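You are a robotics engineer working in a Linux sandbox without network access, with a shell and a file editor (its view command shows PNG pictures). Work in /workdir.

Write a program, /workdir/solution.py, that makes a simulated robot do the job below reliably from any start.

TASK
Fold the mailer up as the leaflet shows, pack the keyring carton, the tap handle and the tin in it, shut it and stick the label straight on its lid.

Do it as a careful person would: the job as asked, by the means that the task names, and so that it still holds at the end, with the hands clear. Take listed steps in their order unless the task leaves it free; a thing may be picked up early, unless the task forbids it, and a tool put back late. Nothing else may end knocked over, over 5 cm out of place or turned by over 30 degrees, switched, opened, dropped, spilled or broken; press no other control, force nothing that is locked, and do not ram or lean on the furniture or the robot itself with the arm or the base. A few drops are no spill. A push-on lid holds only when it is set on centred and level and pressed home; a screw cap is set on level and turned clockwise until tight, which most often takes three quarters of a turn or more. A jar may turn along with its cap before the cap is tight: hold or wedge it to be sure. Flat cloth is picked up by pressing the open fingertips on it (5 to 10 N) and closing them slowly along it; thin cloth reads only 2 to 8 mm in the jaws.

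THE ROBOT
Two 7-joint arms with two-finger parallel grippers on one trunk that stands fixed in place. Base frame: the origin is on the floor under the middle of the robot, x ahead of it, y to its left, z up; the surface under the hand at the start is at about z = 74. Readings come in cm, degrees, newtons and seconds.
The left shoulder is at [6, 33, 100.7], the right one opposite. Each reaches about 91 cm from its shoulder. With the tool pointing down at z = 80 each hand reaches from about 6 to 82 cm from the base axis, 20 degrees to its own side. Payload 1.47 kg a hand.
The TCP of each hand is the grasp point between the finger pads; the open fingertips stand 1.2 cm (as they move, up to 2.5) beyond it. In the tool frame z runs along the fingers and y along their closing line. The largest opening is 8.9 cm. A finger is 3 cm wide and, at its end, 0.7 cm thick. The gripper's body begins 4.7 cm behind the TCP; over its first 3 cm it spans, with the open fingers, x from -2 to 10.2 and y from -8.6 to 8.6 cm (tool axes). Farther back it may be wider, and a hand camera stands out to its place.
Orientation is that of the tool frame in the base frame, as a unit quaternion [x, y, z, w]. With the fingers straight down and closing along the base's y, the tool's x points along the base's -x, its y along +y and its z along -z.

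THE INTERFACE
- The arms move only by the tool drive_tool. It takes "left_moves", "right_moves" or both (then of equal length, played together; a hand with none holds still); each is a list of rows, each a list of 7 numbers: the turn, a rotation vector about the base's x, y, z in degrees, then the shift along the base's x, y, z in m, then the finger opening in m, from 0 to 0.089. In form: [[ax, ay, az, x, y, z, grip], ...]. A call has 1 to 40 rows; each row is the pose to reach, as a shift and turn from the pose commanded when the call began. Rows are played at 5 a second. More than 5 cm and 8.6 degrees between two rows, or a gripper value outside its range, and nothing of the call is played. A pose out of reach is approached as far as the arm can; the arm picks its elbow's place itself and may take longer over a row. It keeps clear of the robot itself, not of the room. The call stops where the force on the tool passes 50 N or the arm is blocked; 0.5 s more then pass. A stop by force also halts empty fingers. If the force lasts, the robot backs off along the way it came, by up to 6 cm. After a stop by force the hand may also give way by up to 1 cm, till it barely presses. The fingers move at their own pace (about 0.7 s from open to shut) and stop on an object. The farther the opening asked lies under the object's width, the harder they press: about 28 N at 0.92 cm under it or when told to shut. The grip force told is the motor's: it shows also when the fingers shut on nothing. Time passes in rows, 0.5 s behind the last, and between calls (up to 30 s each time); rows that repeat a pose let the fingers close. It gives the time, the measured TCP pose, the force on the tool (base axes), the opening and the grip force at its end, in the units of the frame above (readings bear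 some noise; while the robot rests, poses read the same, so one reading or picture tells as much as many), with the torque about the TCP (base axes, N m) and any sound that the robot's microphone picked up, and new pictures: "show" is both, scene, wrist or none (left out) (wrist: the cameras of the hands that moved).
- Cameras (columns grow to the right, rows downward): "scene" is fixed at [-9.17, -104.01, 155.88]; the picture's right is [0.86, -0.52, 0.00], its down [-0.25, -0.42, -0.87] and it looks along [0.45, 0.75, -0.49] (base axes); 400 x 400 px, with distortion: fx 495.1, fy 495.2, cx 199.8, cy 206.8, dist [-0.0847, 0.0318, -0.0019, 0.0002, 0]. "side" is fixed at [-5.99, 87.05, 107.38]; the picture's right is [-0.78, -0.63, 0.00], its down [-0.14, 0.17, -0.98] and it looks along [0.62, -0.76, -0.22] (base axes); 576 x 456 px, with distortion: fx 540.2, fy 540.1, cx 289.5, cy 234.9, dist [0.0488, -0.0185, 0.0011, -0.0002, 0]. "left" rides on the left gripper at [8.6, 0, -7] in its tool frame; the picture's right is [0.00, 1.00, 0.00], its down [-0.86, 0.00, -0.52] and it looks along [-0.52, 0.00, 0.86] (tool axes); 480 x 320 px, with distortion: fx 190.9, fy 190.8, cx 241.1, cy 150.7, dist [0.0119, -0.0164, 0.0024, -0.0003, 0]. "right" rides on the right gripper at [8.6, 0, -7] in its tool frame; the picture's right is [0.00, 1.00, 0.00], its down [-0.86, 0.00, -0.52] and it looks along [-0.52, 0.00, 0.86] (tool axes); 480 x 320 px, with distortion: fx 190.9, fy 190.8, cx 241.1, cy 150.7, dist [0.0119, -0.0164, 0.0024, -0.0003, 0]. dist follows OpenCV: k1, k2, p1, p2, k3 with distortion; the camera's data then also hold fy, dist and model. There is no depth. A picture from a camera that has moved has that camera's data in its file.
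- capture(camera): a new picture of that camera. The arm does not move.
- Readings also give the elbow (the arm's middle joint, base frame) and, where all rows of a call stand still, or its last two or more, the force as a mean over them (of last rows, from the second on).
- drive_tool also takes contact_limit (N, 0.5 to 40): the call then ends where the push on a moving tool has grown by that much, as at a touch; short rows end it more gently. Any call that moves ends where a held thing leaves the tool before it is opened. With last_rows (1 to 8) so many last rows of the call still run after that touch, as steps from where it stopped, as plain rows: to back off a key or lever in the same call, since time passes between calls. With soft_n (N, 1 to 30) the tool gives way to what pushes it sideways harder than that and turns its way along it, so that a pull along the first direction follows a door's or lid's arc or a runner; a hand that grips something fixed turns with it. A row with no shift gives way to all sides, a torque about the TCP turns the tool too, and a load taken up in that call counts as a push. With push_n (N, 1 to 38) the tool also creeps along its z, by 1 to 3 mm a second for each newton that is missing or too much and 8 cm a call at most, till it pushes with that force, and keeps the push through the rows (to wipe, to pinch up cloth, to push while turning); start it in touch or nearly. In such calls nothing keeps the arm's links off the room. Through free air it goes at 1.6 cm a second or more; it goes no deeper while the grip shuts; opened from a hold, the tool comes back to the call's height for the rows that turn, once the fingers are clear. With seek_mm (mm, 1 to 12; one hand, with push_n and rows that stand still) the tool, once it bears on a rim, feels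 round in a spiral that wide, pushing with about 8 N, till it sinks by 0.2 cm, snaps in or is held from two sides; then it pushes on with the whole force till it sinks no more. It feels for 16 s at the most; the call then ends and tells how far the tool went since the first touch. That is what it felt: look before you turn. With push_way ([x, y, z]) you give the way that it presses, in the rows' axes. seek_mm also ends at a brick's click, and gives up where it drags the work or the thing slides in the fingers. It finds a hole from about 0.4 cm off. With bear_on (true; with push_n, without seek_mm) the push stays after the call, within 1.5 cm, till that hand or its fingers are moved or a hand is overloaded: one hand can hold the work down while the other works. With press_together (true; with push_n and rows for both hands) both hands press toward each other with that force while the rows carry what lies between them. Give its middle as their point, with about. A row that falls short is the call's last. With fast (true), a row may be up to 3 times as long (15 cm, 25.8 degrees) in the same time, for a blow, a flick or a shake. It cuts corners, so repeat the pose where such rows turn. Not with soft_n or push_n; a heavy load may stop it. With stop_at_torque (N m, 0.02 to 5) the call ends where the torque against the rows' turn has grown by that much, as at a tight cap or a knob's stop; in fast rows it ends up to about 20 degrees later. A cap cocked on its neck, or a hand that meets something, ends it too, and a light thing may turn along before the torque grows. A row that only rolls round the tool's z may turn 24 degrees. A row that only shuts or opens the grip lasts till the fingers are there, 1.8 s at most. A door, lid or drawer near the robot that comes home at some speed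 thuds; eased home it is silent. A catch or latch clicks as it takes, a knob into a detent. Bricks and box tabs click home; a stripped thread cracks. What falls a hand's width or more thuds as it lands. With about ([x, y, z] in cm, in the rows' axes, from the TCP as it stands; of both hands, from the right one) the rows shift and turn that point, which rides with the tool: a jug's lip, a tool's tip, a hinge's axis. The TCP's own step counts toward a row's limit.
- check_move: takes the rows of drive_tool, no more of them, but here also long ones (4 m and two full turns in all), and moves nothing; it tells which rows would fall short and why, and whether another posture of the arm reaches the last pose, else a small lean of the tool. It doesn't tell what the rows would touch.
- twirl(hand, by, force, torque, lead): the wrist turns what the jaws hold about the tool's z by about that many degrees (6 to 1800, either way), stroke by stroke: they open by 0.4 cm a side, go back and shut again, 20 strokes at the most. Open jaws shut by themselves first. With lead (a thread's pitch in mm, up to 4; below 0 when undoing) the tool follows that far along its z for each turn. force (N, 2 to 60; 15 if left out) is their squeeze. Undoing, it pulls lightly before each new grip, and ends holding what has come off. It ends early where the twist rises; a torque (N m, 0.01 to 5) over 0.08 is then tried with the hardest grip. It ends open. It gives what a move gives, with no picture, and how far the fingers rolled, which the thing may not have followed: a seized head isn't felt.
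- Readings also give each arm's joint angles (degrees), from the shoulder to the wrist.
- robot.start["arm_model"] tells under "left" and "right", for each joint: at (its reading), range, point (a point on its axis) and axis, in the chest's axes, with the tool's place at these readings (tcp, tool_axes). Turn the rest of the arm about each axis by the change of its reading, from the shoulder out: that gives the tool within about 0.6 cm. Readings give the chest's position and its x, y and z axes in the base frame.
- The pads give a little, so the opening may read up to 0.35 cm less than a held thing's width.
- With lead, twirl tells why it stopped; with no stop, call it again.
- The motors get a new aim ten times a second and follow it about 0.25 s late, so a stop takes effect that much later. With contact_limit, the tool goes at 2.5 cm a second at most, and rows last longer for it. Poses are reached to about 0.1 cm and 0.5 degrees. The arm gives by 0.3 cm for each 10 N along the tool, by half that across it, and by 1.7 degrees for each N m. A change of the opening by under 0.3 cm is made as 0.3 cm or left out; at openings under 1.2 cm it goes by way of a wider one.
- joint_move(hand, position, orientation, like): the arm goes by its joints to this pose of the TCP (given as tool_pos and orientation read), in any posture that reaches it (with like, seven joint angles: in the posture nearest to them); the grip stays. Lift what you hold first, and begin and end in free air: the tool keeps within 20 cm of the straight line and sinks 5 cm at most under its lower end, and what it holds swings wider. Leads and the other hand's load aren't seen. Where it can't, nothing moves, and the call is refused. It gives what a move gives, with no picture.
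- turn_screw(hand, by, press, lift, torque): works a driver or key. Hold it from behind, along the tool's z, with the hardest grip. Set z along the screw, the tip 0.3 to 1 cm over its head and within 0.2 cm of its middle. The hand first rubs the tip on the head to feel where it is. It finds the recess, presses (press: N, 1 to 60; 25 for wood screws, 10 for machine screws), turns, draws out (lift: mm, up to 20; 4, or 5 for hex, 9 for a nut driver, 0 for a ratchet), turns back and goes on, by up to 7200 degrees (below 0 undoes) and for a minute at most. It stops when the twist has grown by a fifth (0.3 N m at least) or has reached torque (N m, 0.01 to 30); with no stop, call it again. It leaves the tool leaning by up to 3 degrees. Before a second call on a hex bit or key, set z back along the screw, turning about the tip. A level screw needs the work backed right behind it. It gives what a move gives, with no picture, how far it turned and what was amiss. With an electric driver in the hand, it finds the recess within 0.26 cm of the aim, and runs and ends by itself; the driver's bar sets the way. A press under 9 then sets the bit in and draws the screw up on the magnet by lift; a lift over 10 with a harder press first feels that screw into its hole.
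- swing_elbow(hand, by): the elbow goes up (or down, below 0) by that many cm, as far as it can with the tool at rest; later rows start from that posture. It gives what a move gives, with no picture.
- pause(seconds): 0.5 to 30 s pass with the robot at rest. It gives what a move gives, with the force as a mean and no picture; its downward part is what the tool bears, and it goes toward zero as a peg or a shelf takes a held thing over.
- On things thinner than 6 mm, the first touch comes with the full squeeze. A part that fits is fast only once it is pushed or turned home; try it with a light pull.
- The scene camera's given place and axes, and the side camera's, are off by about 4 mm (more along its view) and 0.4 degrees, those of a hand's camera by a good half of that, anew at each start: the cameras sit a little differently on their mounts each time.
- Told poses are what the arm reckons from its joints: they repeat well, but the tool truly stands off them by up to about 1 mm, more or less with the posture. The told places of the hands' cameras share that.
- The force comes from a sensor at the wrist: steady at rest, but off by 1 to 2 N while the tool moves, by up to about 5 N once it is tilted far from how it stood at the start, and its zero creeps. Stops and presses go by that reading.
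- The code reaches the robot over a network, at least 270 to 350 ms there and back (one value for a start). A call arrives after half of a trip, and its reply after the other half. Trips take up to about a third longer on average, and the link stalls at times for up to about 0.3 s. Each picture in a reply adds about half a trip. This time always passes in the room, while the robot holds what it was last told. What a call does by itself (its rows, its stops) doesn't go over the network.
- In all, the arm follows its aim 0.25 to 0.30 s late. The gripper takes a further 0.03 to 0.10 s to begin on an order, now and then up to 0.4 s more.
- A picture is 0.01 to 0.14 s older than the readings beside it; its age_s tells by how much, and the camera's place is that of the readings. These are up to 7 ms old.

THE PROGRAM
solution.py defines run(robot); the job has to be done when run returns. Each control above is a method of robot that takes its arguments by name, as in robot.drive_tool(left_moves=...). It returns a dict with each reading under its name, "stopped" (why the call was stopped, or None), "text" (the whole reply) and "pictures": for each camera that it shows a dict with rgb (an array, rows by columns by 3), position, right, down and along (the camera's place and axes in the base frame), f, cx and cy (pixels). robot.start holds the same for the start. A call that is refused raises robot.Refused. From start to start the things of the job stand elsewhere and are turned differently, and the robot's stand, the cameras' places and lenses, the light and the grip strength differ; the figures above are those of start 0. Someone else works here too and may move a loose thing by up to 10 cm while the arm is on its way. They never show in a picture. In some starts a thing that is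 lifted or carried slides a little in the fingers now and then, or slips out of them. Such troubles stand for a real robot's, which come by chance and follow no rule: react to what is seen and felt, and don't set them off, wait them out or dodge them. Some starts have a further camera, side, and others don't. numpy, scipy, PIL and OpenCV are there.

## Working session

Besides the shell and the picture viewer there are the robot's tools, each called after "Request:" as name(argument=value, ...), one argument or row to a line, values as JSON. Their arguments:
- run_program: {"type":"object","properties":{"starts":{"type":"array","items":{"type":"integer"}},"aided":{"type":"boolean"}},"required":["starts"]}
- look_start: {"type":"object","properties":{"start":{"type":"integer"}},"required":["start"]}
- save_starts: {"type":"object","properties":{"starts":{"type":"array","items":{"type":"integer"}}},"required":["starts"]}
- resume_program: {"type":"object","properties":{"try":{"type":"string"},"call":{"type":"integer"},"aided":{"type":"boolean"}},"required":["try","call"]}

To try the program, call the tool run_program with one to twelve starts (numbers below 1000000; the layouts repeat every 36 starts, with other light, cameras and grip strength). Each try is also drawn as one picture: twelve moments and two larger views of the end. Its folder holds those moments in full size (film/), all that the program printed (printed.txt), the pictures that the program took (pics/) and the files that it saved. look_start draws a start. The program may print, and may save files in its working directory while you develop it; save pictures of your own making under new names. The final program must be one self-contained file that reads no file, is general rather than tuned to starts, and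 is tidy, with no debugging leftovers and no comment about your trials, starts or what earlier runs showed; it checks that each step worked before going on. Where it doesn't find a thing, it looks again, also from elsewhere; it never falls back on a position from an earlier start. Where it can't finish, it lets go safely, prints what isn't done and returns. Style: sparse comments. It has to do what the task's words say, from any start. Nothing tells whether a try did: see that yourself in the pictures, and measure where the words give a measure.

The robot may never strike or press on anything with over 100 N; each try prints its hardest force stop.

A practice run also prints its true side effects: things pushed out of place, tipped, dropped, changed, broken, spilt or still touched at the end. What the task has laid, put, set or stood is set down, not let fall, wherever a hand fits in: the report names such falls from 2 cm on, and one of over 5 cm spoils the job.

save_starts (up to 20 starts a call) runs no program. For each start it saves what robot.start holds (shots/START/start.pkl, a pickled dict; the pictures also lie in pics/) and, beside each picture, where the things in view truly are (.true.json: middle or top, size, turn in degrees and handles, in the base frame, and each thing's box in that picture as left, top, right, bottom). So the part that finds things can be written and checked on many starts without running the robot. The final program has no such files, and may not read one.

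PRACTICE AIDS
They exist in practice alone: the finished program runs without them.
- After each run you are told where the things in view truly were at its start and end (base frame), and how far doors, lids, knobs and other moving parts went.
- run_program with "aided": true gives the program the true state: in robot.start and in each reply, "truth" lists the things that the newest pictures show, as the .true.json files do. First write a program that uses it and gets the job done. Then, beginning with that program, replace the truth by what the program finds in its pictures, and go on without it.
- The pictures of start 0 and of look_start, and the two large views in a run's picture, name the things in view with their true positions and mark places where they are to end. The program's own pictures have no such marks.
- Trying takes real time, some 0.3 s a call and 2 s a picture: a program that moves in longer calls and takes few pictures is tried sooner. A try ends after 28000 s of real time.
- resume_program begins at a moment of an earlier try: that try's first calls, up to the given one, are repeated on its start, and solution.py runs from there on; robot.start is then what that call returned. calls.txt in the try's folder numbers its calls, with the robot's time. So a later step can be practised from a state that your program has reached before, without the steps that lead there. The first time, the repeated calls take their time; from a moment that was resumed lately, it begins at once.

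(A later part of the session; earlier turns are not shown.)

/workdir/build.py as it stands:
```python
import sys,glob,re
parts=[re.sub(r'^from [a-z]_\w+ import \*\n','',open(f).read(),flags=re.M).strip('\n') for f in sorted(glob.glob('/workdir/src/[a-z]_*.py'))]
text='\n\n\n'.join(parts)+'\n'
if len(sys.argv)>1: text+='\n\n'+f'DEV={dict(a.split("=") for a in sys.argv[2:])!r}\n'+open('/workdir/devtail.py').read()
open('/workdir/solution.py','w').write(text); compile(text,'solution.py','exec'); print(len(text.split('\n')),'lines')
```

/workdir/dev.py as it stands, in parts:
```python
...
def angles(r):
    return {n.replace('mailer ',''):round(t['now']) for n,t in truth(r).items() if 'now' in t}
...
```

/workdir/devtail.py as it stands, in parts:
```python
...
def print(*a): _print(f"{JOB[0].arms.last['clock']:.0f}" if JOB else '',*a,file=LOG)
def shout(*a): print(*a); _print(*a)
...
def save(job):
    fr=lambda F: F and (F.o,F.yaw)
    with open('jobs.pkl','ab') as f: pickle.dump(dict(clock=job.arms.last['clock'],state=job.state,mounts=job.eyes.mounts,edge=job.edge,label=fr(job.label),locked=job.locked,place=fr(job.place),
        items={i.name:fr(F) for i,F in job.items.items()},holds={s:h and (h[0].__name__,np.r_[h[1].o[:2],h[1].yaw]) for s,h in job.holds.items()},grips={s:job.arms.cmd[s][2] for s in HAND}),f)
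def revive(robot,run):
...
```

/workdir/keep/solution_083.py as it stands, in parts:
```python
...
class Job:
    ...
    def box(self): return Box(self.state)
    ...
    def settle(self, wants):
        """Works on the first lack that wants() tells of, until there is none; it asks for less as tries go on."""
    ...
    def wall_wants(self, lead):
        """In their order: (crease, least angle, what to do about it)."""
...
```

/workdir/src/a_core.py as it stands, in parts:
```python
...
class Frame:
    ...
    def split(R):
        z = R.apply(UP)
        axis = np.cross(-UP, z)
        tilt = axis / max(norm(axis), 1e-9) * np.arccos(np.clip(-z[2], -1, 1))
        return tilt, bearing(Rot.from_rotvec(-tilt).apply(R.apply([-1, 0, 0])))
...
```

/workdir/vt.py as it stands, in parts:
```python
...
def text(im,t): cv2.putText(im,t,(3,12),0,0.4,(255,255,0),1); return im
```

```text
start 521: the program ran to its end; ended at 1311 s after 587 calls; force stops 2, the hardest at 50 N; side effects: none; picture: runs/083_start521/film.png
truly, at the start (base frame, cm): mailer middle [59.8, 11.5, 74.1], turned 130.0 degrees; keyring carton middle [70.0, 35.8, 74.8], turned 107.0 degrees; mailer inside top [59.5, 11.3, 74.3], turned 130.0 degrees; tap handle middle [48.8, 38.3, 74.9], turned -14.0 degrees; tin middle [60.8, 41.9, 74.9], turned -85.0 degrees; label middle [45.9, -25.1, 81.6], turned -58.0 degrees; mailer right inner wall middle [46.7, 26.9, 74.1], turned to -0.0 degrees (shut 90.0, open 0.0); mailer right wall top middle [49.1, 24.1, 74.1], turned to -0.0 degrees (shut 90.0, open 0.0); mailer right front ear middle [58.8, 25.6, 74.1], turned to -0.0 degrees (shut 90.0, open 0.0); mailer right outer wall middle [51.5, 21.2, 74.1], turned to -0.0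 degrees (shut 90.0, open 0.0); mailer lid middle [46.9, 0.5, 74.1], turned to -0.0 degrees (shut 90.0, open 0.0); mailer tuck flap middle [40.8, -4.7, 74.1], turned to -0.0 degrees (shut 90.0, open 0.0); mailer left lid wing middle [53.9, -7.6, 74.1], turned to 0.0 degrees (shut 90.0, open 0.0); mailer back wall middle [53.2, 6.0, 74.1], turned to -0.0 degrees (shut 90.0, open 0.0); mailer right back ear middle [46.1, 14.7, 74.1], turned to 0.0 degrees (shut 90.0, open 0.0); mailer right lid wing middle [40.0, 8.7, 74.1], turned to 0.0 degrees (shut 90.0, open 0.0)
truly, at the end (base frame, cm): mailer middle [49.4, 23.5, 74.1], turned -99.0 degrees; keyring carton middle [50.0, 23.3, 75.1], turned 171.0 degrees; mailer inside top [49.7, 23.4, 74.3], turned -99.0 degrees; tap handle middle [49.0, 23.3, 78.7], turned -100.0 degrees; tin middle [49.3, 23.3, 76.9], turned -86.0 degrees; label middle [49.4, 21.7, 80.9], turned -99.0 degrees; mailer right wall top middle [47.9, 14.6, 80.9], turned to 90.7 degrees (shut 90.0, open 0.0); mailer left wall top middle [50.8, 32.4, 80.9], turned to 93.3 degrees (shut 90.0, open 0.0); mailer right front ear middle [45.0, 15.1, 77.4], turned to 89.4 degrees (shut 90.0, open 0.0); mailer left front ear middle [47.9, 32.9, 77.4], turned to 89.5 degrees (shut 90.0, open 0.0); mailer right outer wall middle [47.8, 14.3, 77.6], turned to 89.6 degrees (shut 90.0, open 0.0); mailer left outer wall middle [50.9, 32.7, 77.6], turned to 89.6 degrees (shut 90.0, open 0.0); mailer right lid wing middle [48.2, 15.5, 78.2], turned to 93.4 degrees (shut 90.0, open 0.0); mailer left lid wing middle [50.8, 31.4, 78.2], turned to 93.2 degrees (shut 90.0, open 0.0); mailer right inner wall middle [48.0, 15.0, 77.6], turned to 88.7 degrees (shut 90.0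, open 0.0); mailer left inner wall middle [50.7, 32.0, 77.6], turned to 86.1 degrees (shut 90.0, open 0.0)
truly, parts that move: mailer right inner wall turns from 90 (shut) to 0 (open) degrees: -0 at the start, -0 to 108.6 on the way, 88.7 at the end; mailer right wall top turns from 90 (shut) to 0 (open) degrees: -0 at the start, -0.9 to 98.9 on the way, 90.7 at the end; mailer right front ear turns from 90 (shut) to 0 (open) degrees: -0 at the start, -0 to 167.2 on the way, 89.4 at the end; mailer right outer wall turns from 90 (shut) to 0 (open) degrees: -0 at the start, -0.3 to 90.4 on the way, 89.6 at the end; mailer lid turns from 90 (shut) to 0 (open) degrees: -0 at the start, -3.5 to 91.5 on the way, 91.5 at the end; mailer tuck flap turns from 90 (shut) to 0 (open) degrees: -0 at the start, -0 to 118.9 on the way, 88.1 at the end; mailer left lid wing turns from 90 (shut) to 0 (open) degrees: 0 at the start, 0 to 169.5 on the way, 93.2 at the end; mailer back wall turns from 90 (shut) to 0 (open) degrees: -0 at the start, -0.1 to 157.1 on the way, 91.1 at the end
Trouble: stopped in row 16 (right hand): the force on the tool passed its limit at 50 N (the readings are from after the stop); the commanded pose is now the measured one
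Trouble: stopped in row 18 (right hand): the force on the tool passed its limit at 50 N (the readings are from after the stop); the commanded pose is now the measured one
The mailer is packed, shut and labelled.

start 522: the program ran to its end; ended at 1083 s after 484 calls; force stops 0; side effects: none; picture: runs/083_start522/film.png
truly, at the start (base frame, cm): mailer middle [43.9, 7.8, 74.1], turned -75.0 degrees; keyring carton middle [60.9, 45.2, 74.8], turned -44.0 degrees; mailer inside top [44.3, 7.9, 74.3], turned -75.0 degrees; tap handle middle [42.2, 46.8, 74.9], turned -79.0 degrees; tin middle [51.5, 33.9, 74.9], turned -31.0 degrees; label middle [56.8, -15.5, 81.6], turned -107.0 degrees; mailer right outer wall middle [47.2, -4.5, 74.1], turned to -0.0 degrees (shut 90.0, open 0.0); mailer right back ear middle [55.0, -0.8, 74.1], turned to 0.0 degrees (shut 90.0, open 0.0); mailer right wall top middle [48.2, -8.1, 74.1], turned to -0.0 degrees (shut 90.0, open 0.0); mailer right front ear middle [38.7, -5.2, 74.1], turned to -0.0 degrees (shut 90.0, open 0.0); mailer back wall middle [52.1, 10.1, 74.1], turned to -0.0 degrees (shut 90.0, open 0.0); mailer front wall middle [35.7, 5.6, 74.1], turned to 0.0 degrees (shut 90.0, open 0.0); mailer right inner wall middle [49.2, -11.6, 74.1], turned to -0.0 degrees (shut 90.0, open 0.0); mailer right lid wing middle [63.0, 2.0, 74.1], turned to 0.0 degrees (shut 90.0, open 0.0); mailer lid middle [60.2, 12.3, 74.1], turned to -0.0 degrees (shut 90.0, open 0.0); mailer left outer wall middle [40.5, 20.1, 74.1], turned to -0.0 degrees (shut 90.0, open 0.0)
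truly, at the end (base frame, cm): mailer middle [44.3, 10.2, 74.1], turned -101.0 degrees; keyring carton middle [45.0, 9.8, 75.1], turned -11.0 degrees; mailer inside top [44.7, 10.1, 74.3], turned -101.0 degrees; tap handle middle [44.0, 10.1, 78.7], turned -103.0 degrees; tin middle [44.3, 10.1, 76.9], turned -30.0 degrees; label middle [44.3, 8.3, 80.9], turned -101.0 degrees; mailer right wall top middle [42.7, 1.3, 80.9], turned to 92.3 degrees (shut 90.0, open 0.0); mailer left wall top middle [46.0, 19.1, 80.9], turned to 93.1 degrees (shut 90.0, open 0.0); mailer right front ear middle [39.8, 1.9, 77.4], turned to 89.5 degrees (shut 90.0, open 0.0); mailer right outer wall middle [42.6, 1.0, 77.6], turned to 89.6 degrees (shut 90.0, open 0.0); mailer right lid wing middle [43.0, 2.2, 78.2], turned to 92.7 degrees (shut 90.0, open 0.0); mailer right inner wall middle [42.7, 1.7, 77.6], turned to 87.0 degrees (shut 90.0, open 0.0); mailer left front ear middle [43.1, 19.6, 77.4], turned to 89.5 degrees (shut 90.0, open 0.0); mailer left outer wall middle [46.0, 19.4, 77.6], turned to 89.6 degrees (shut 90.0, open 0.0); mailer left lid wing middle [46.0, 18.1, 78.2], turned to 93.4 degrees (shut 90.0, open 0.0); mailer right back ear middle [45.4, 0.8, 77.4], turned to 89.5 degrees (shut 90.0, open 0.0)
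truly, parts that move: mailer right outer wall turns from 90 (shut) to 0 (open) degrees: -0 at the start, -0.9 to 90.4 on the way, 89.6 at the end; mailer right back ear turns from 90 (shut) to 0 (open) degrees: 0 at the start, -50 to 164 on the way, 89.5 at the end; mailer right wall top turns from 90 (shut) to 0 (open) degrees: -0 at the start, -0.9 to 99.1 on the way, 92.3 at the end; mailer right front ear turns from 90 (shut) to 0 (open) degrees: -0 at the start, -0 to 168.7 on the way, 89.5 at the end; mailer back wall turns from 90 (shut) to 0 (open) degrees: -0 at the start, -0 to 153.8 on the way, 91.1 at the end; mailer front wall turns from 90 (shut) to 0 (open) degrees: 0 at the start, 0 to 129.7 on the way, 89.3 at the end; mailer right inner wall turns from 90 (shut) to 0 (open) degrees: -0 at the start, -0 to 108.7 on the way, 87 at the end; mailer right lid wing turns from 90 (shut) to 0 (open) degrees: 0 at the start, 0 to 168.4 on the way, 92.7 at the end
The mailer is packed, shut and labelled.

start 523: the program ran to its end; ended at 1287 s after 599 calls; force stops 1, the hardest at 50 N; side effects: none; picture: runs/083_start523/film.png
truly, at the start (base frame, cm): mailer middle [52.1, -5.1, 74.1], turned -100.0 degrees; keyring carton middle [70.3, 28.2, 74.8], turned -60.0 degrees; mailer inside top [52.5, -5.2, 74.3], turned -100.0 degrees; tap handle middle [52.6, 32.6, 74.9], turned 124.0 degrees; tin middle [45.9, 13.3, 74.9], turned 172.0 degrees; label middle [55.2, -44.4, 81.6], turned -58.0 degrees; mailer left front ear middle [45.8, 7.5, 74.1], turned to -0.0 degrees (shut 90.0, open 0.0); mailer left inner wall middle [55.6, 14.7, 74.1], turned to -0.0 degrees (shut 90.0, open 0.0); mailer left wall top middle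 [55.0, 11.1, 74.1], turned to -0.0 degrees (shut 90.0, open 0.0); mailer left outer wall middle [54.3, 7.4, 74.1], turned to -0.0 degrees (shut 90.0, open 0.0); mailer right front ear middle [41.8, -14.7, 74.1], turned to -0.0 degrees (shut 90.0, open 0.0); mailer front wall middle [43.7, -3.6, 74.1], turned to 0.0 degrees (shut 90.0, open 0.0); mailer right outer wall middle [49.8, -17.7, 74.1], turned to -0.0 degrees (shut 90.0, open 0.0); mailer right wall top middle [49.1, -21.3, 74.1], turned to -0.0 degrees (shut 90.0, open 0.0); mailer right inner wall middle [48.5, -24.9, 74.1], turned to -0.0 degrees (shut 90.0, open 0.0); mailer left back ear middle [62.3, 4.5, 74.1], turned to 0.0 degrees (shut 90.0, open 0.0)
truly, at the end (base frame, cm): mailer middle [49.8, 10.8, 74.1], turned -73.0 degrees; keyring carton middle [50.4, 10.9, 75.1], turned -163.0 degrees; mailer inside top [50.2, 11.0, 74.3], turned -73.0 degrees; tap handle middle [49.3, 10.6, 78.7], turned 110.0 degrees; tin middle [49.7, 10.6, 76.9], turned -177.0 degrees; label middle [50.8, 8.9, 80.9], turned -72.0 degrees; mailer left wall top middle [47.1, 19.5, 80.9], turned to 92.5 degrees (shut 90.0, open 0.0); mailer right wall top middle [52.4, 2.2, 80.9], turned to 91.5 degrees (shut 90.0, open 0.0); mailer left front ear middle [44.3, 18.6, 77.4], turned to 89.5 degrees (shut 90.0, open 0.0); mailer right front ear middle [49.7, 1.4, 77.4], turned to 89.4 degrees (shut 90.0, open 0.0); mailer left outer wall middle [47.0, 19.8, 77.6], turned to 89.6 degrees (shut 90.0, open 0.0); mailer left lid wing middle [47.6, 18.6, 78.2], turned to 92.1 degrees (shut 90.0, open 0.0); mailer right outer wall middle [52.5, 1.9, 77.6], turned to 89.6 degrees (shut 90.0, open 0.0); mailer left inner wall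 middle [47.2, 19.1, 77.6], turned to 86.8 degrees (shut 90.0, open 0.0); mailer right lid wing middle [52.4, 3.2, 78.2], turned to 92.8 degrees (shut 90.0, open 0.0); mailer right inner wall middle [52.3, 2.6, 77.6], turned to 87.9 degrees (shut 90.0, open 0.0)
truly, parts that move: mailer left front ear turns from 90 (shut) to 0 (open) degrees: -0 at the start, -0 to 171.2 on the way, 89.5 at the end; mailer left inner wall turns from 90 (shut) to 0 (open) degrees: -0 at the start, -0 to 110.3 on the way, 86.8 at the end; mailer left wall top turns from 90 (shut) to 0 (open) degrees: -0 at the start, -1 to 99 on the way, 92.5 at the end; mailer left outer wall turns from 90 (shut) to 0 (open) degrees: -0 at the start, -0.1 to 90.4 on the way, 89.6 at the end; mailer right front ear turns from 90 (shut) to 0 (open) degrees: -0 at the start, -0 to 172 on the way, 89.4 at the end; mailer front wall turns from 90 (shut) to 0 (open) degrees: 0 at the start, 0 to 130.2 on the way, 89.3 at the end; mailer right outer wall turns from 90 (shut) to 0 (open) degrees: -0 at the start, -1 to 90.4 on the way, 89.6 at the end; mailer right wall top turns from 90 (shut) to 0 (open) degrees: -0 at the start, -1 to 99.2 on the way, 91.5 at the end
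Trouble: stopped in row 2 (right hand): the force on the tool passed its limit at 50 N (the readings are from after the stop); the commanded pose is now the measured one
Trouble: the inner wall does not go down
Trouble: stopped in row 2 (left hand): the held thing left the tool; the commanded pose is now the measured one
Trouble: stopped in row 8 (left hand): the held thing left the tool; the commanded pose is now the measured one
The mailer is packed, shut and labelled.
```

```bash
cd /workdir; ls runs/083_start512 runs/083_start512/film; python3 - <<'E'
from PIL import Image
im=Image.open('runs/083_start512/film.png'); print(im.size)
E
for s in 513 518 521 523; do echo == $s; grep -n -i "passed its limit\|force" runs/083_start$s/calls.txt | cut -c1-200 | head; done; head -5 runs/083_start513/calls.txt | cut -c1-200
```

```text
runs/083_start512:
calls.txt
film
film.png
pics
printed.txt
solution.py

runs/083_start512/film:
00_0s.png
01_43s.png
02_86s.png
03_114s.png
04_168s.png
05_235s.png
06_342s.png
07_478s.png
08_658s.png
09_771s.png
10_905s.png
11_1035s.png
(1280, 1000)
== 513
== 518
== 521
== 523
1 3.2 s drive_tool
2 6.5 s drive_tool
3 6.8 s capture
4 7.4 s capture
5 9.6 s drive_tool
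```

View /workdir/runs/083_start523/film.png

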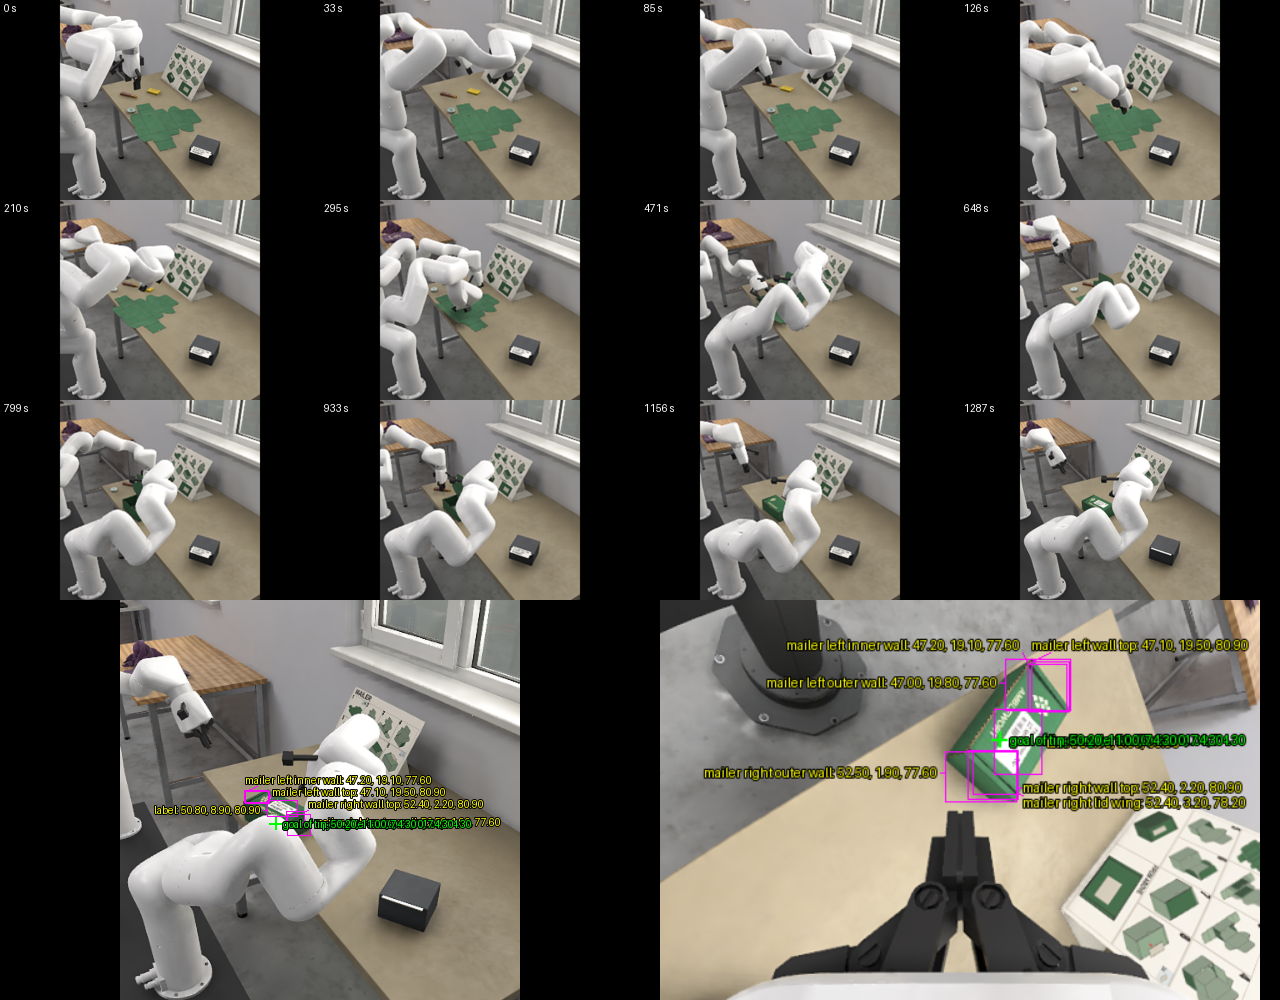

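```bash
cd /workdir; ls runs/083_start512/pics | tail -4; cat runs/083_start512/pics/$(ls runs/083_start512/pics | grep json | tail -1) | head -c 600; echo; python3 - <<'E'
from PIL import Image, ImageDraw
import glob
M=Image.new('RGB',(1600,1020))
for k,s in enumerate(range(512,524)):
    im=Image.open(f'runs/083_start{s}/film.png').crop((660,600,1260,1000)).resize((400,267))
    f=sorted(glob.glob(f'runs/083_start{s}/pics/*right*.png'),key=lambda p:int(p.split('/')[-1].split('_')[0]))[-1]
    im=Image.open(f).convert('RGB').crop((100,0,400,255)).resize((400,340),Image.LANCZOS)
    ImageDraw.Draw(im).text((5,5),str(s),fill='red'); M.paste(im,(k%4*400,k//4*340))
M.save('/tmp/m.png')
E
```

```text
521_right.json
521_right.png
522_right.json
522_right.png
{"position": [28.97, -14.04, 108.13], "right": [0.7839, 0.4233, 0.4543], "down": [0.4722, -0.8816, 0.0066], "along": [0.4033, 0.2093, -0.8908], "f": 190.9, "cx": 241.1, "cy": 150.7, "fy": 190.8, "dist": [0.0119, -0.0164, 0.0024, -0.0003, 0], "model": "radial", "age_s": 0.032}
```

View /tmp/m.png

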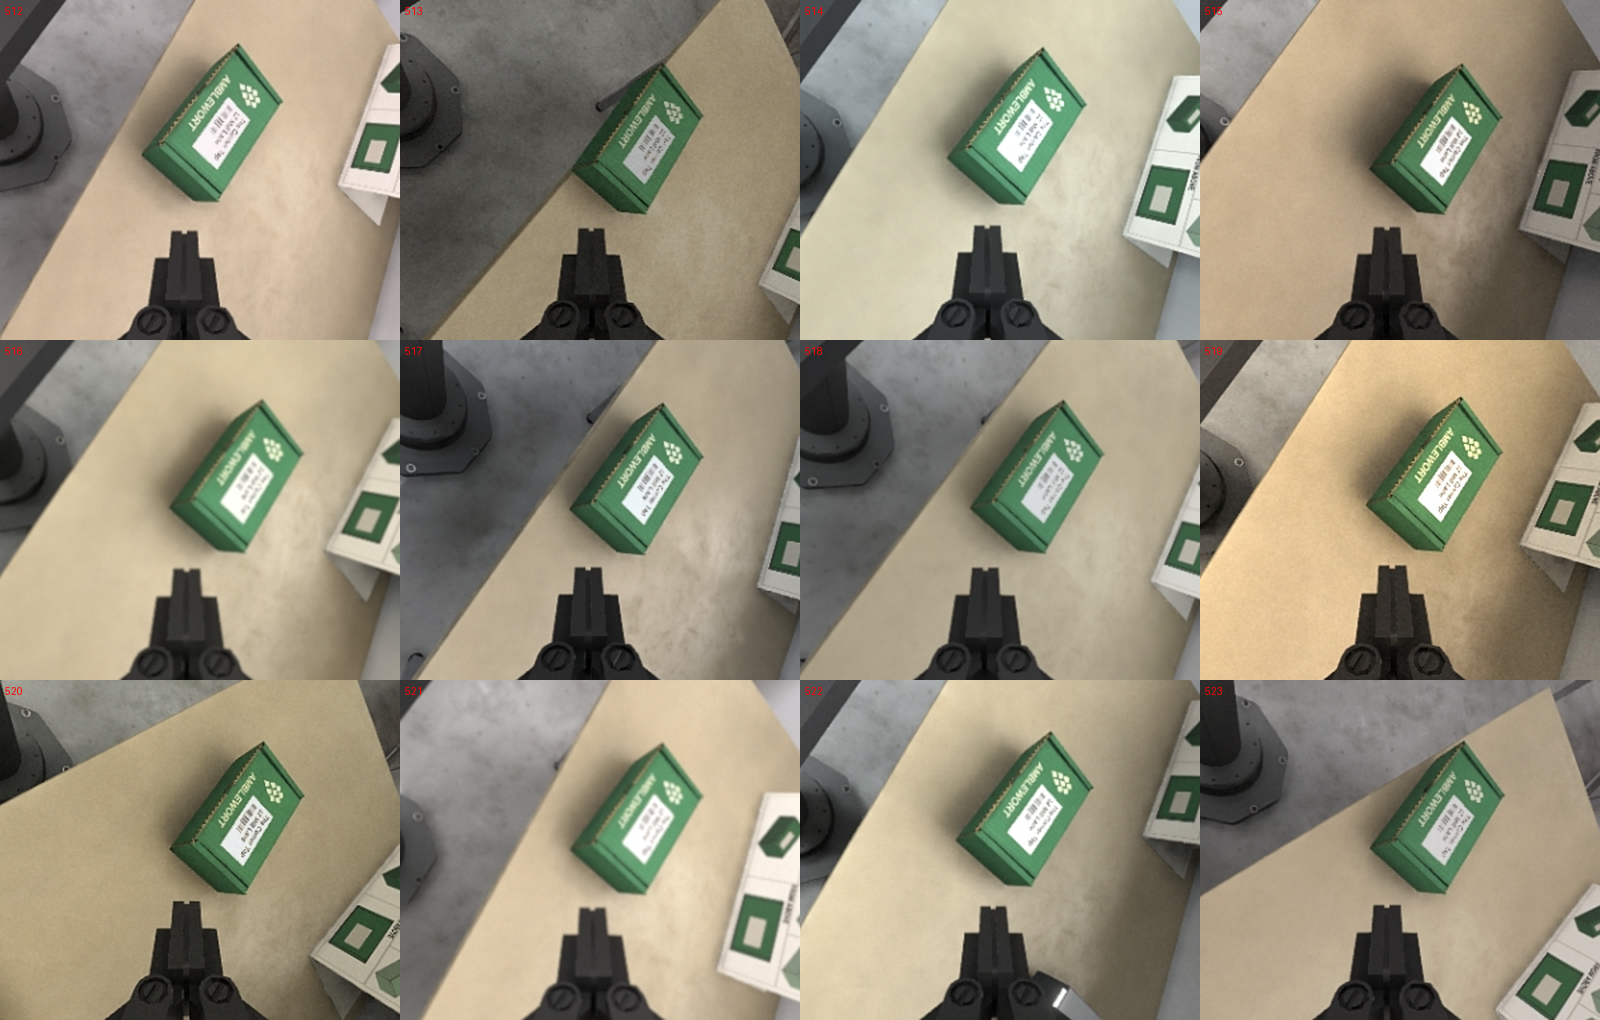

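```bash
cd /workdir; grep -n -A3 "fold_back [LR]" runs/079_start611/log.txt | cut -c1-160; grep "GOAL" runs/079_start611/log.txt; T=$(grep -A2 "fold_back [LR]" runs/079_start611/log.txt | grep LOOK | head -1 | cut -d' ' -f1); echo T $T; awk -v t=$T '$2>t-8 && $2<t+10' runs/079_start611/calls.txt; cmp solution.py runs/083_start512/solution.py && echo same
```

```text
60:353   fold_back L 0,1,1 -1,3,17 0,0,0
61-356 LOOK @50.4,10.9,8 q0.92 BW=97 LBE=-38? RBE=-36
62-374   fold_back_ear L 0,0,0 -2,0,0 -1,0,0
63-377 LOOK @50.5,10.8,8 q0.95 BW=78 LBE=84?
11 GOAL [49.0, 10.5, 5.0] 1 room 10 edge 40.75
T 356
158 348.2 s drive_tool
159 351.8 s drive_tool
160 353.4 s drive_tool
161 356.3 s drive_tool
162 356.6 s capture
163 357.1 s capture
164 361.4 s drive_tool
165 363.5 s drive_tool
166 365.0 s drive_tool
same
```

```bash
cd /workdir; cat > r611b.py <<'E'
job=revive(robot,'079_start611')
print('before',{k:round(job.box.angles[k]) for k in ('lid','back')}, {s:h and h[0].__name__ for s,h in job.holds.items()})
def wants():
    for w in job.wall_wants(1):
        if w[0]==('front ear',-1): return
        yield w
job.settle(wants)
shout('after',{k:round(job.box.angles[k]) for k in ('lid','back','front',('wing',1),('wing',-1),('back ear',1),('back ear',-1))})
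E
python3 build.py dev look=0 items=0 resume=r611b.py
```

```text
2092 lines
```

Request:
resume_program(
  try="runs/079_start611",
  call=163,
  aided=true,
)

```text
start 611: the program ran to its end; ended at 564 s after 88 calls; force stops 0; side effects: so box left inner is still touched; picture: runs/084_start611/film.png
truly, at the start (base frame, cm): mailer middle [56.0, -12.9, 74.1], turned -102.0 degrees; keyring carton middle [74.3, 12.4, 74.8], turned -136.0 degrees; mailer inside top [56.4, -13.0, 74.3], turned -102.0 degrees; tap handle middle [55.4, 22.2, 74.9], turned -75.0 degrees; tin middle [46.3, 15.3, 74.9], turned 63.0 degrees; label middle [71.9, -47.3, 81.6], turned -51.0 degrees; mailer right inner wall middle [51.8, -32.6, 74.1], turned to -0.0 degrees (shut 90.0, open 0.0); mailer right wall top middle [52.6, -29.1, 74.1], turned to -0.0 degrees (shut 90.0, open 0.0); mailer right outer wall middle [53.4, -25.4, 74.1], turned to -0.0 degrees (shut 90.0, open 0.0); mailer right front ear middle [45.5, -22.2, 74.1], turned to -0.0 degrees (shut 90.0, open 0.0); mailer right back ear middle [61.9, -25.7, 74.1], turned to 0.0 degrees (shut 90.0, open 0.0); mailer front wall middle [47.7, -11.2, 74.1], turned to 0.0 degrees (shut 90.0, open 0.0); mailer right lid wing middle [70.3, -26.9, 74.1], turned to 0.0 degrees (shut 90.0, open 0.0); mailer back wall middle [64.4, -14.7, 74.1], turned to -0.0 degrees (shut 90.0, open 0.0); mailer left front ear middle [50.1, -0.2, 74.1], turned to -0.0 degrees (shut 90.0, open 0.0); mailer left inner wall middle [60.2, 6.8, 74.1], turned to -0.0 degrees (shut 90.0, open 0.0)
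truly, at the end (base frame, cm): mailer middle [51.3, 10.9, 74.2], turned -82.0 degrees; keyring carton middle [67.9, 38.3, 74.8], turned -139.0 degrees; mailer inside top [51.7, 11.0, 74.3], turned -82.0 degrees; tap handle middle [55.4, 42.1, 74.9], turned -75.0 degrees; tin middle [46.4, 44.9, 74.9], turned 63.0 degrees; label middle [71.9, -47.3, 81.6], turned -51.0 degrees; mailer left inner wall middle [48.3, 30.8, 74.1], turned to 1.1 degrees (shut 90.0, open 0.0); mailer left wall top middle [48.9, 27.2, 74.1], turned to -1.0 degrees (shut 90.0, open 0.0); mailer left outer wall middle [49.4, 23.5, 74.2], turned to -0.0 degrees (shut 90.0, open 0.0); mailer left front ear middle [43.5, 21.1, 77.2], turned to 0.0 degrees (shut 90.0, open 0.0); mailer left back ear middle [52.9, 20.3, 77.5], turned to 87.6 degrees (shut 90.0, open 0.0); mailer left lid wing middle [55.2, 22.3, 85.9], turned to 6.0 degrees (shut 90.0, open 0.0); mailer back wall middle [56.5, 11.7, 77.6], turned to 87.2 degrees (shut 90.0, open 0.0); mailer front wall middle [45.1, 10.0, 77.3], turned to 70.8 degrees (shut 90.0, open 0.0); mailer lid middle [57.1, 11.8, 85.9], turned to -1.3 degrees (shut 90.0, open 0.0); mailer right lid wing middle [58.6, 1.2, 85.9], turned to 0.1 degrees (shut 90.0, open 0.0)
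truly, parts that move: mailer right inner wall turns from 90 (shut) to 0 (open) degrees: -0 at the start, -0 to 1.3 on the way, 0.5 at the end; mailer right wall top turns from 90 (shut) to 0 (open) degrees: -0 at the start, -1 to 0.1 on the way, -0.6 at the end; mailer right outer wall turns from 90 (shut) to 0 (open) degrees: -0 at the start, -1.7 to 0.3 on the way, 0.1 at the end; mailer right front ear turns from 90 (shut) to 0 (open) degrees: -0 at the start, -0 to 0.1 on the way, 0 at the end; mailer right back ear turns from 90 (shut) to 0 (open) degrees: 0 at the start, -70.8 to 159.2 on the way, 87.7 at the end; mailer front wall turns from 90 (shut) to 0 (open) degrees: 0 at the start, 0 to 130.6 on the way, 70.8 at the end; mailer right lid wing turns from 90 (shut) to 0 (open) degrees: 0 at the start, 0 to 0.1 on the way, 0.1 at the end; mailer back wall turns from 90 (shut) to 0 (open) degrees: -0 at the start, -0 to 160.3 on the way, 87.2 at the end
after {'lid': -2, 'back': 86, 'front': 73, ('wing', 1): 7, ('wing', -1): 0, ('back ear', 1): 88, ('back ear', -1): 84}
563 after {'lid': -2, 'back': 86, 'front': 73, ('wing', 1): 7, ('wing', -1): 0, ('back ear', 1): 88, ('back ear', -1): 84}
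```

```bash
cd /workdir; python3 build.py; cmp solution.py keep/solution_083.py && echo restored; cut -c1-200 $(ls -d runs/*_start611 | tail -1)/log.txt
```

```text
1921 lines
restored
357 before {'lid': 15, 'back': 97} {1: None, -1: 'hold_side'}
378   right_lid L 2,-2,2 4,-1,6 2,-2,1
385 LOOK @50.4,10.8,8 q0.94 BW=85 L=1
404   fold_back_ear L 2,-1,1 0,-1,2 1,-1,1
406 LOOK @50.6,10.7,7 q0.94 BW=80 LBE=85?
422   hold_side L 1,-1,1 -2,-1,15 -3,0,23
426 LOOK @50.5,10.9,7 q0.93
430   joint_move right 
450   fold_back_ear R 0,1,0 0,-1,-1 0,1,0
451   joint_move right 
457 LOOK @50.6,10.9,8 q0.92 BW=75 RBE=85?
471   square_back R 1,1,1 1,0,-1
474 LOOK @50.6,10.8,8 q0.91 BW=94
488   hold_side R 1,1,0 -3,-2,12 -5,-3,27g7.3
492 LOOK @50.8,10.9,8 q0.93
513   right_lid L 0,-1,0 3,0,5 1,-1,0
519 LOOK @50.8,10.8,8 q0.95 BW=87 L=-3
534   hold_side L 0,0,0 -2,1,13 -5,3,25g7.3
539 LOOK @50.7,10.9,8 q0.93
542   joint_move right 
560   fold_front R -2,0,2 0,0,0
563 LOOK @50.9,11.0,8 q0.83 err -0.4,0.1,0.4 FW=73
563 after {'lid': -2, 'back': 86, 'front': 73, ('wing', 1): 7, ('wing', -1): 0, ('back ear', 1): 88, ('back ear', -1): 84}
```

```bash
cd /workdir; cmp solution.py runs/083_start523/solution.py && echo "identical to the validated file"; grep -n "^import\|^from" solution.py; grep -nic "open(\|pickle\|truth\|debug\|TODO\|/workdir" solution.py; grep -n "#" solution.py | cut -c1-150; grep -n "print(" solution.py | cut -c1-140; cat runs/083_start5*/printed.txt | cut -c1-70 | sort | uniq -c | sort -rn
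```

```text
identical to the validated file
6:import re
7:from collections import Counter
8:from contextlib import suppress
9:from dataclasses import dataclass
10:from functools import partial
12:import cv2
13:import numpy as np
14:from scipy.spatial.transform import Rotation as Rot
0
255:            self.sync(s)  # a push leaves the robot's aim off the measured pose
608:    period: int  # the turn after which it looks the same
610:    pitch: int  # of the hand that holds it
611:    u: float  # its place and turn in the box
787:        for k in (1, 0):  # a channel that bright light has clipped may be as high as the table's would be
869:# Each stage below moves hand s of the arms A about the frame B. In a rehearsal the senses read NaN.
1425:    # Moving
1520:    # Looking
1597:    # Making room
1678:    # Folding
1760:    # Packing
1810:    # Shutting
1847:    # Labelling
1509:                    print(f'Drawing back: {trouble}')
1516:            print(f'Trouble: {trouble}')
1918:            print(f"Stopped, because {reason}. Not done: {', '.join(name for name, _ in steps[k:])}.")
1920:    print('The mailer is packed, shut and labelled.')
     12 The mailer is packed, shut and labelled.
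      1 Trouble: there was nothing to press on
      1 Trouble: the tin is not between the fingers
      1 Trouble: the tap handle is not between the fingers
      1 Trouble: the inner wall does not go down
      1 Trouble: stopped in row 9 (left hand): the held thing left the tool; t
      1 Trouble: stopped in row 8 (left hand): the held thing left the tool; t
      1 Trouble: stopped in row 33 (left hand): the force on the tool passed i
      1 Trouble: stopped in row 29 (left hand): the force on the tool passed i
      1 Trouble: stopped in row 2 (right hand): the force on the tool passed i
      1 Trouble: stopped in row 2 (left hand): the held thing left the tool; t
      1 Trouble: stopped in row 18 (right hand): the force on the tool passed 
      1 Trouble: stopped in row 16 (right hand): the force on the tool passed 
      1 Trouble: stopped in row 13 (right hand): the force on the tool passed 
      1 Trouble: stopped in row 10 (left hand): the force on the tool passed i
```

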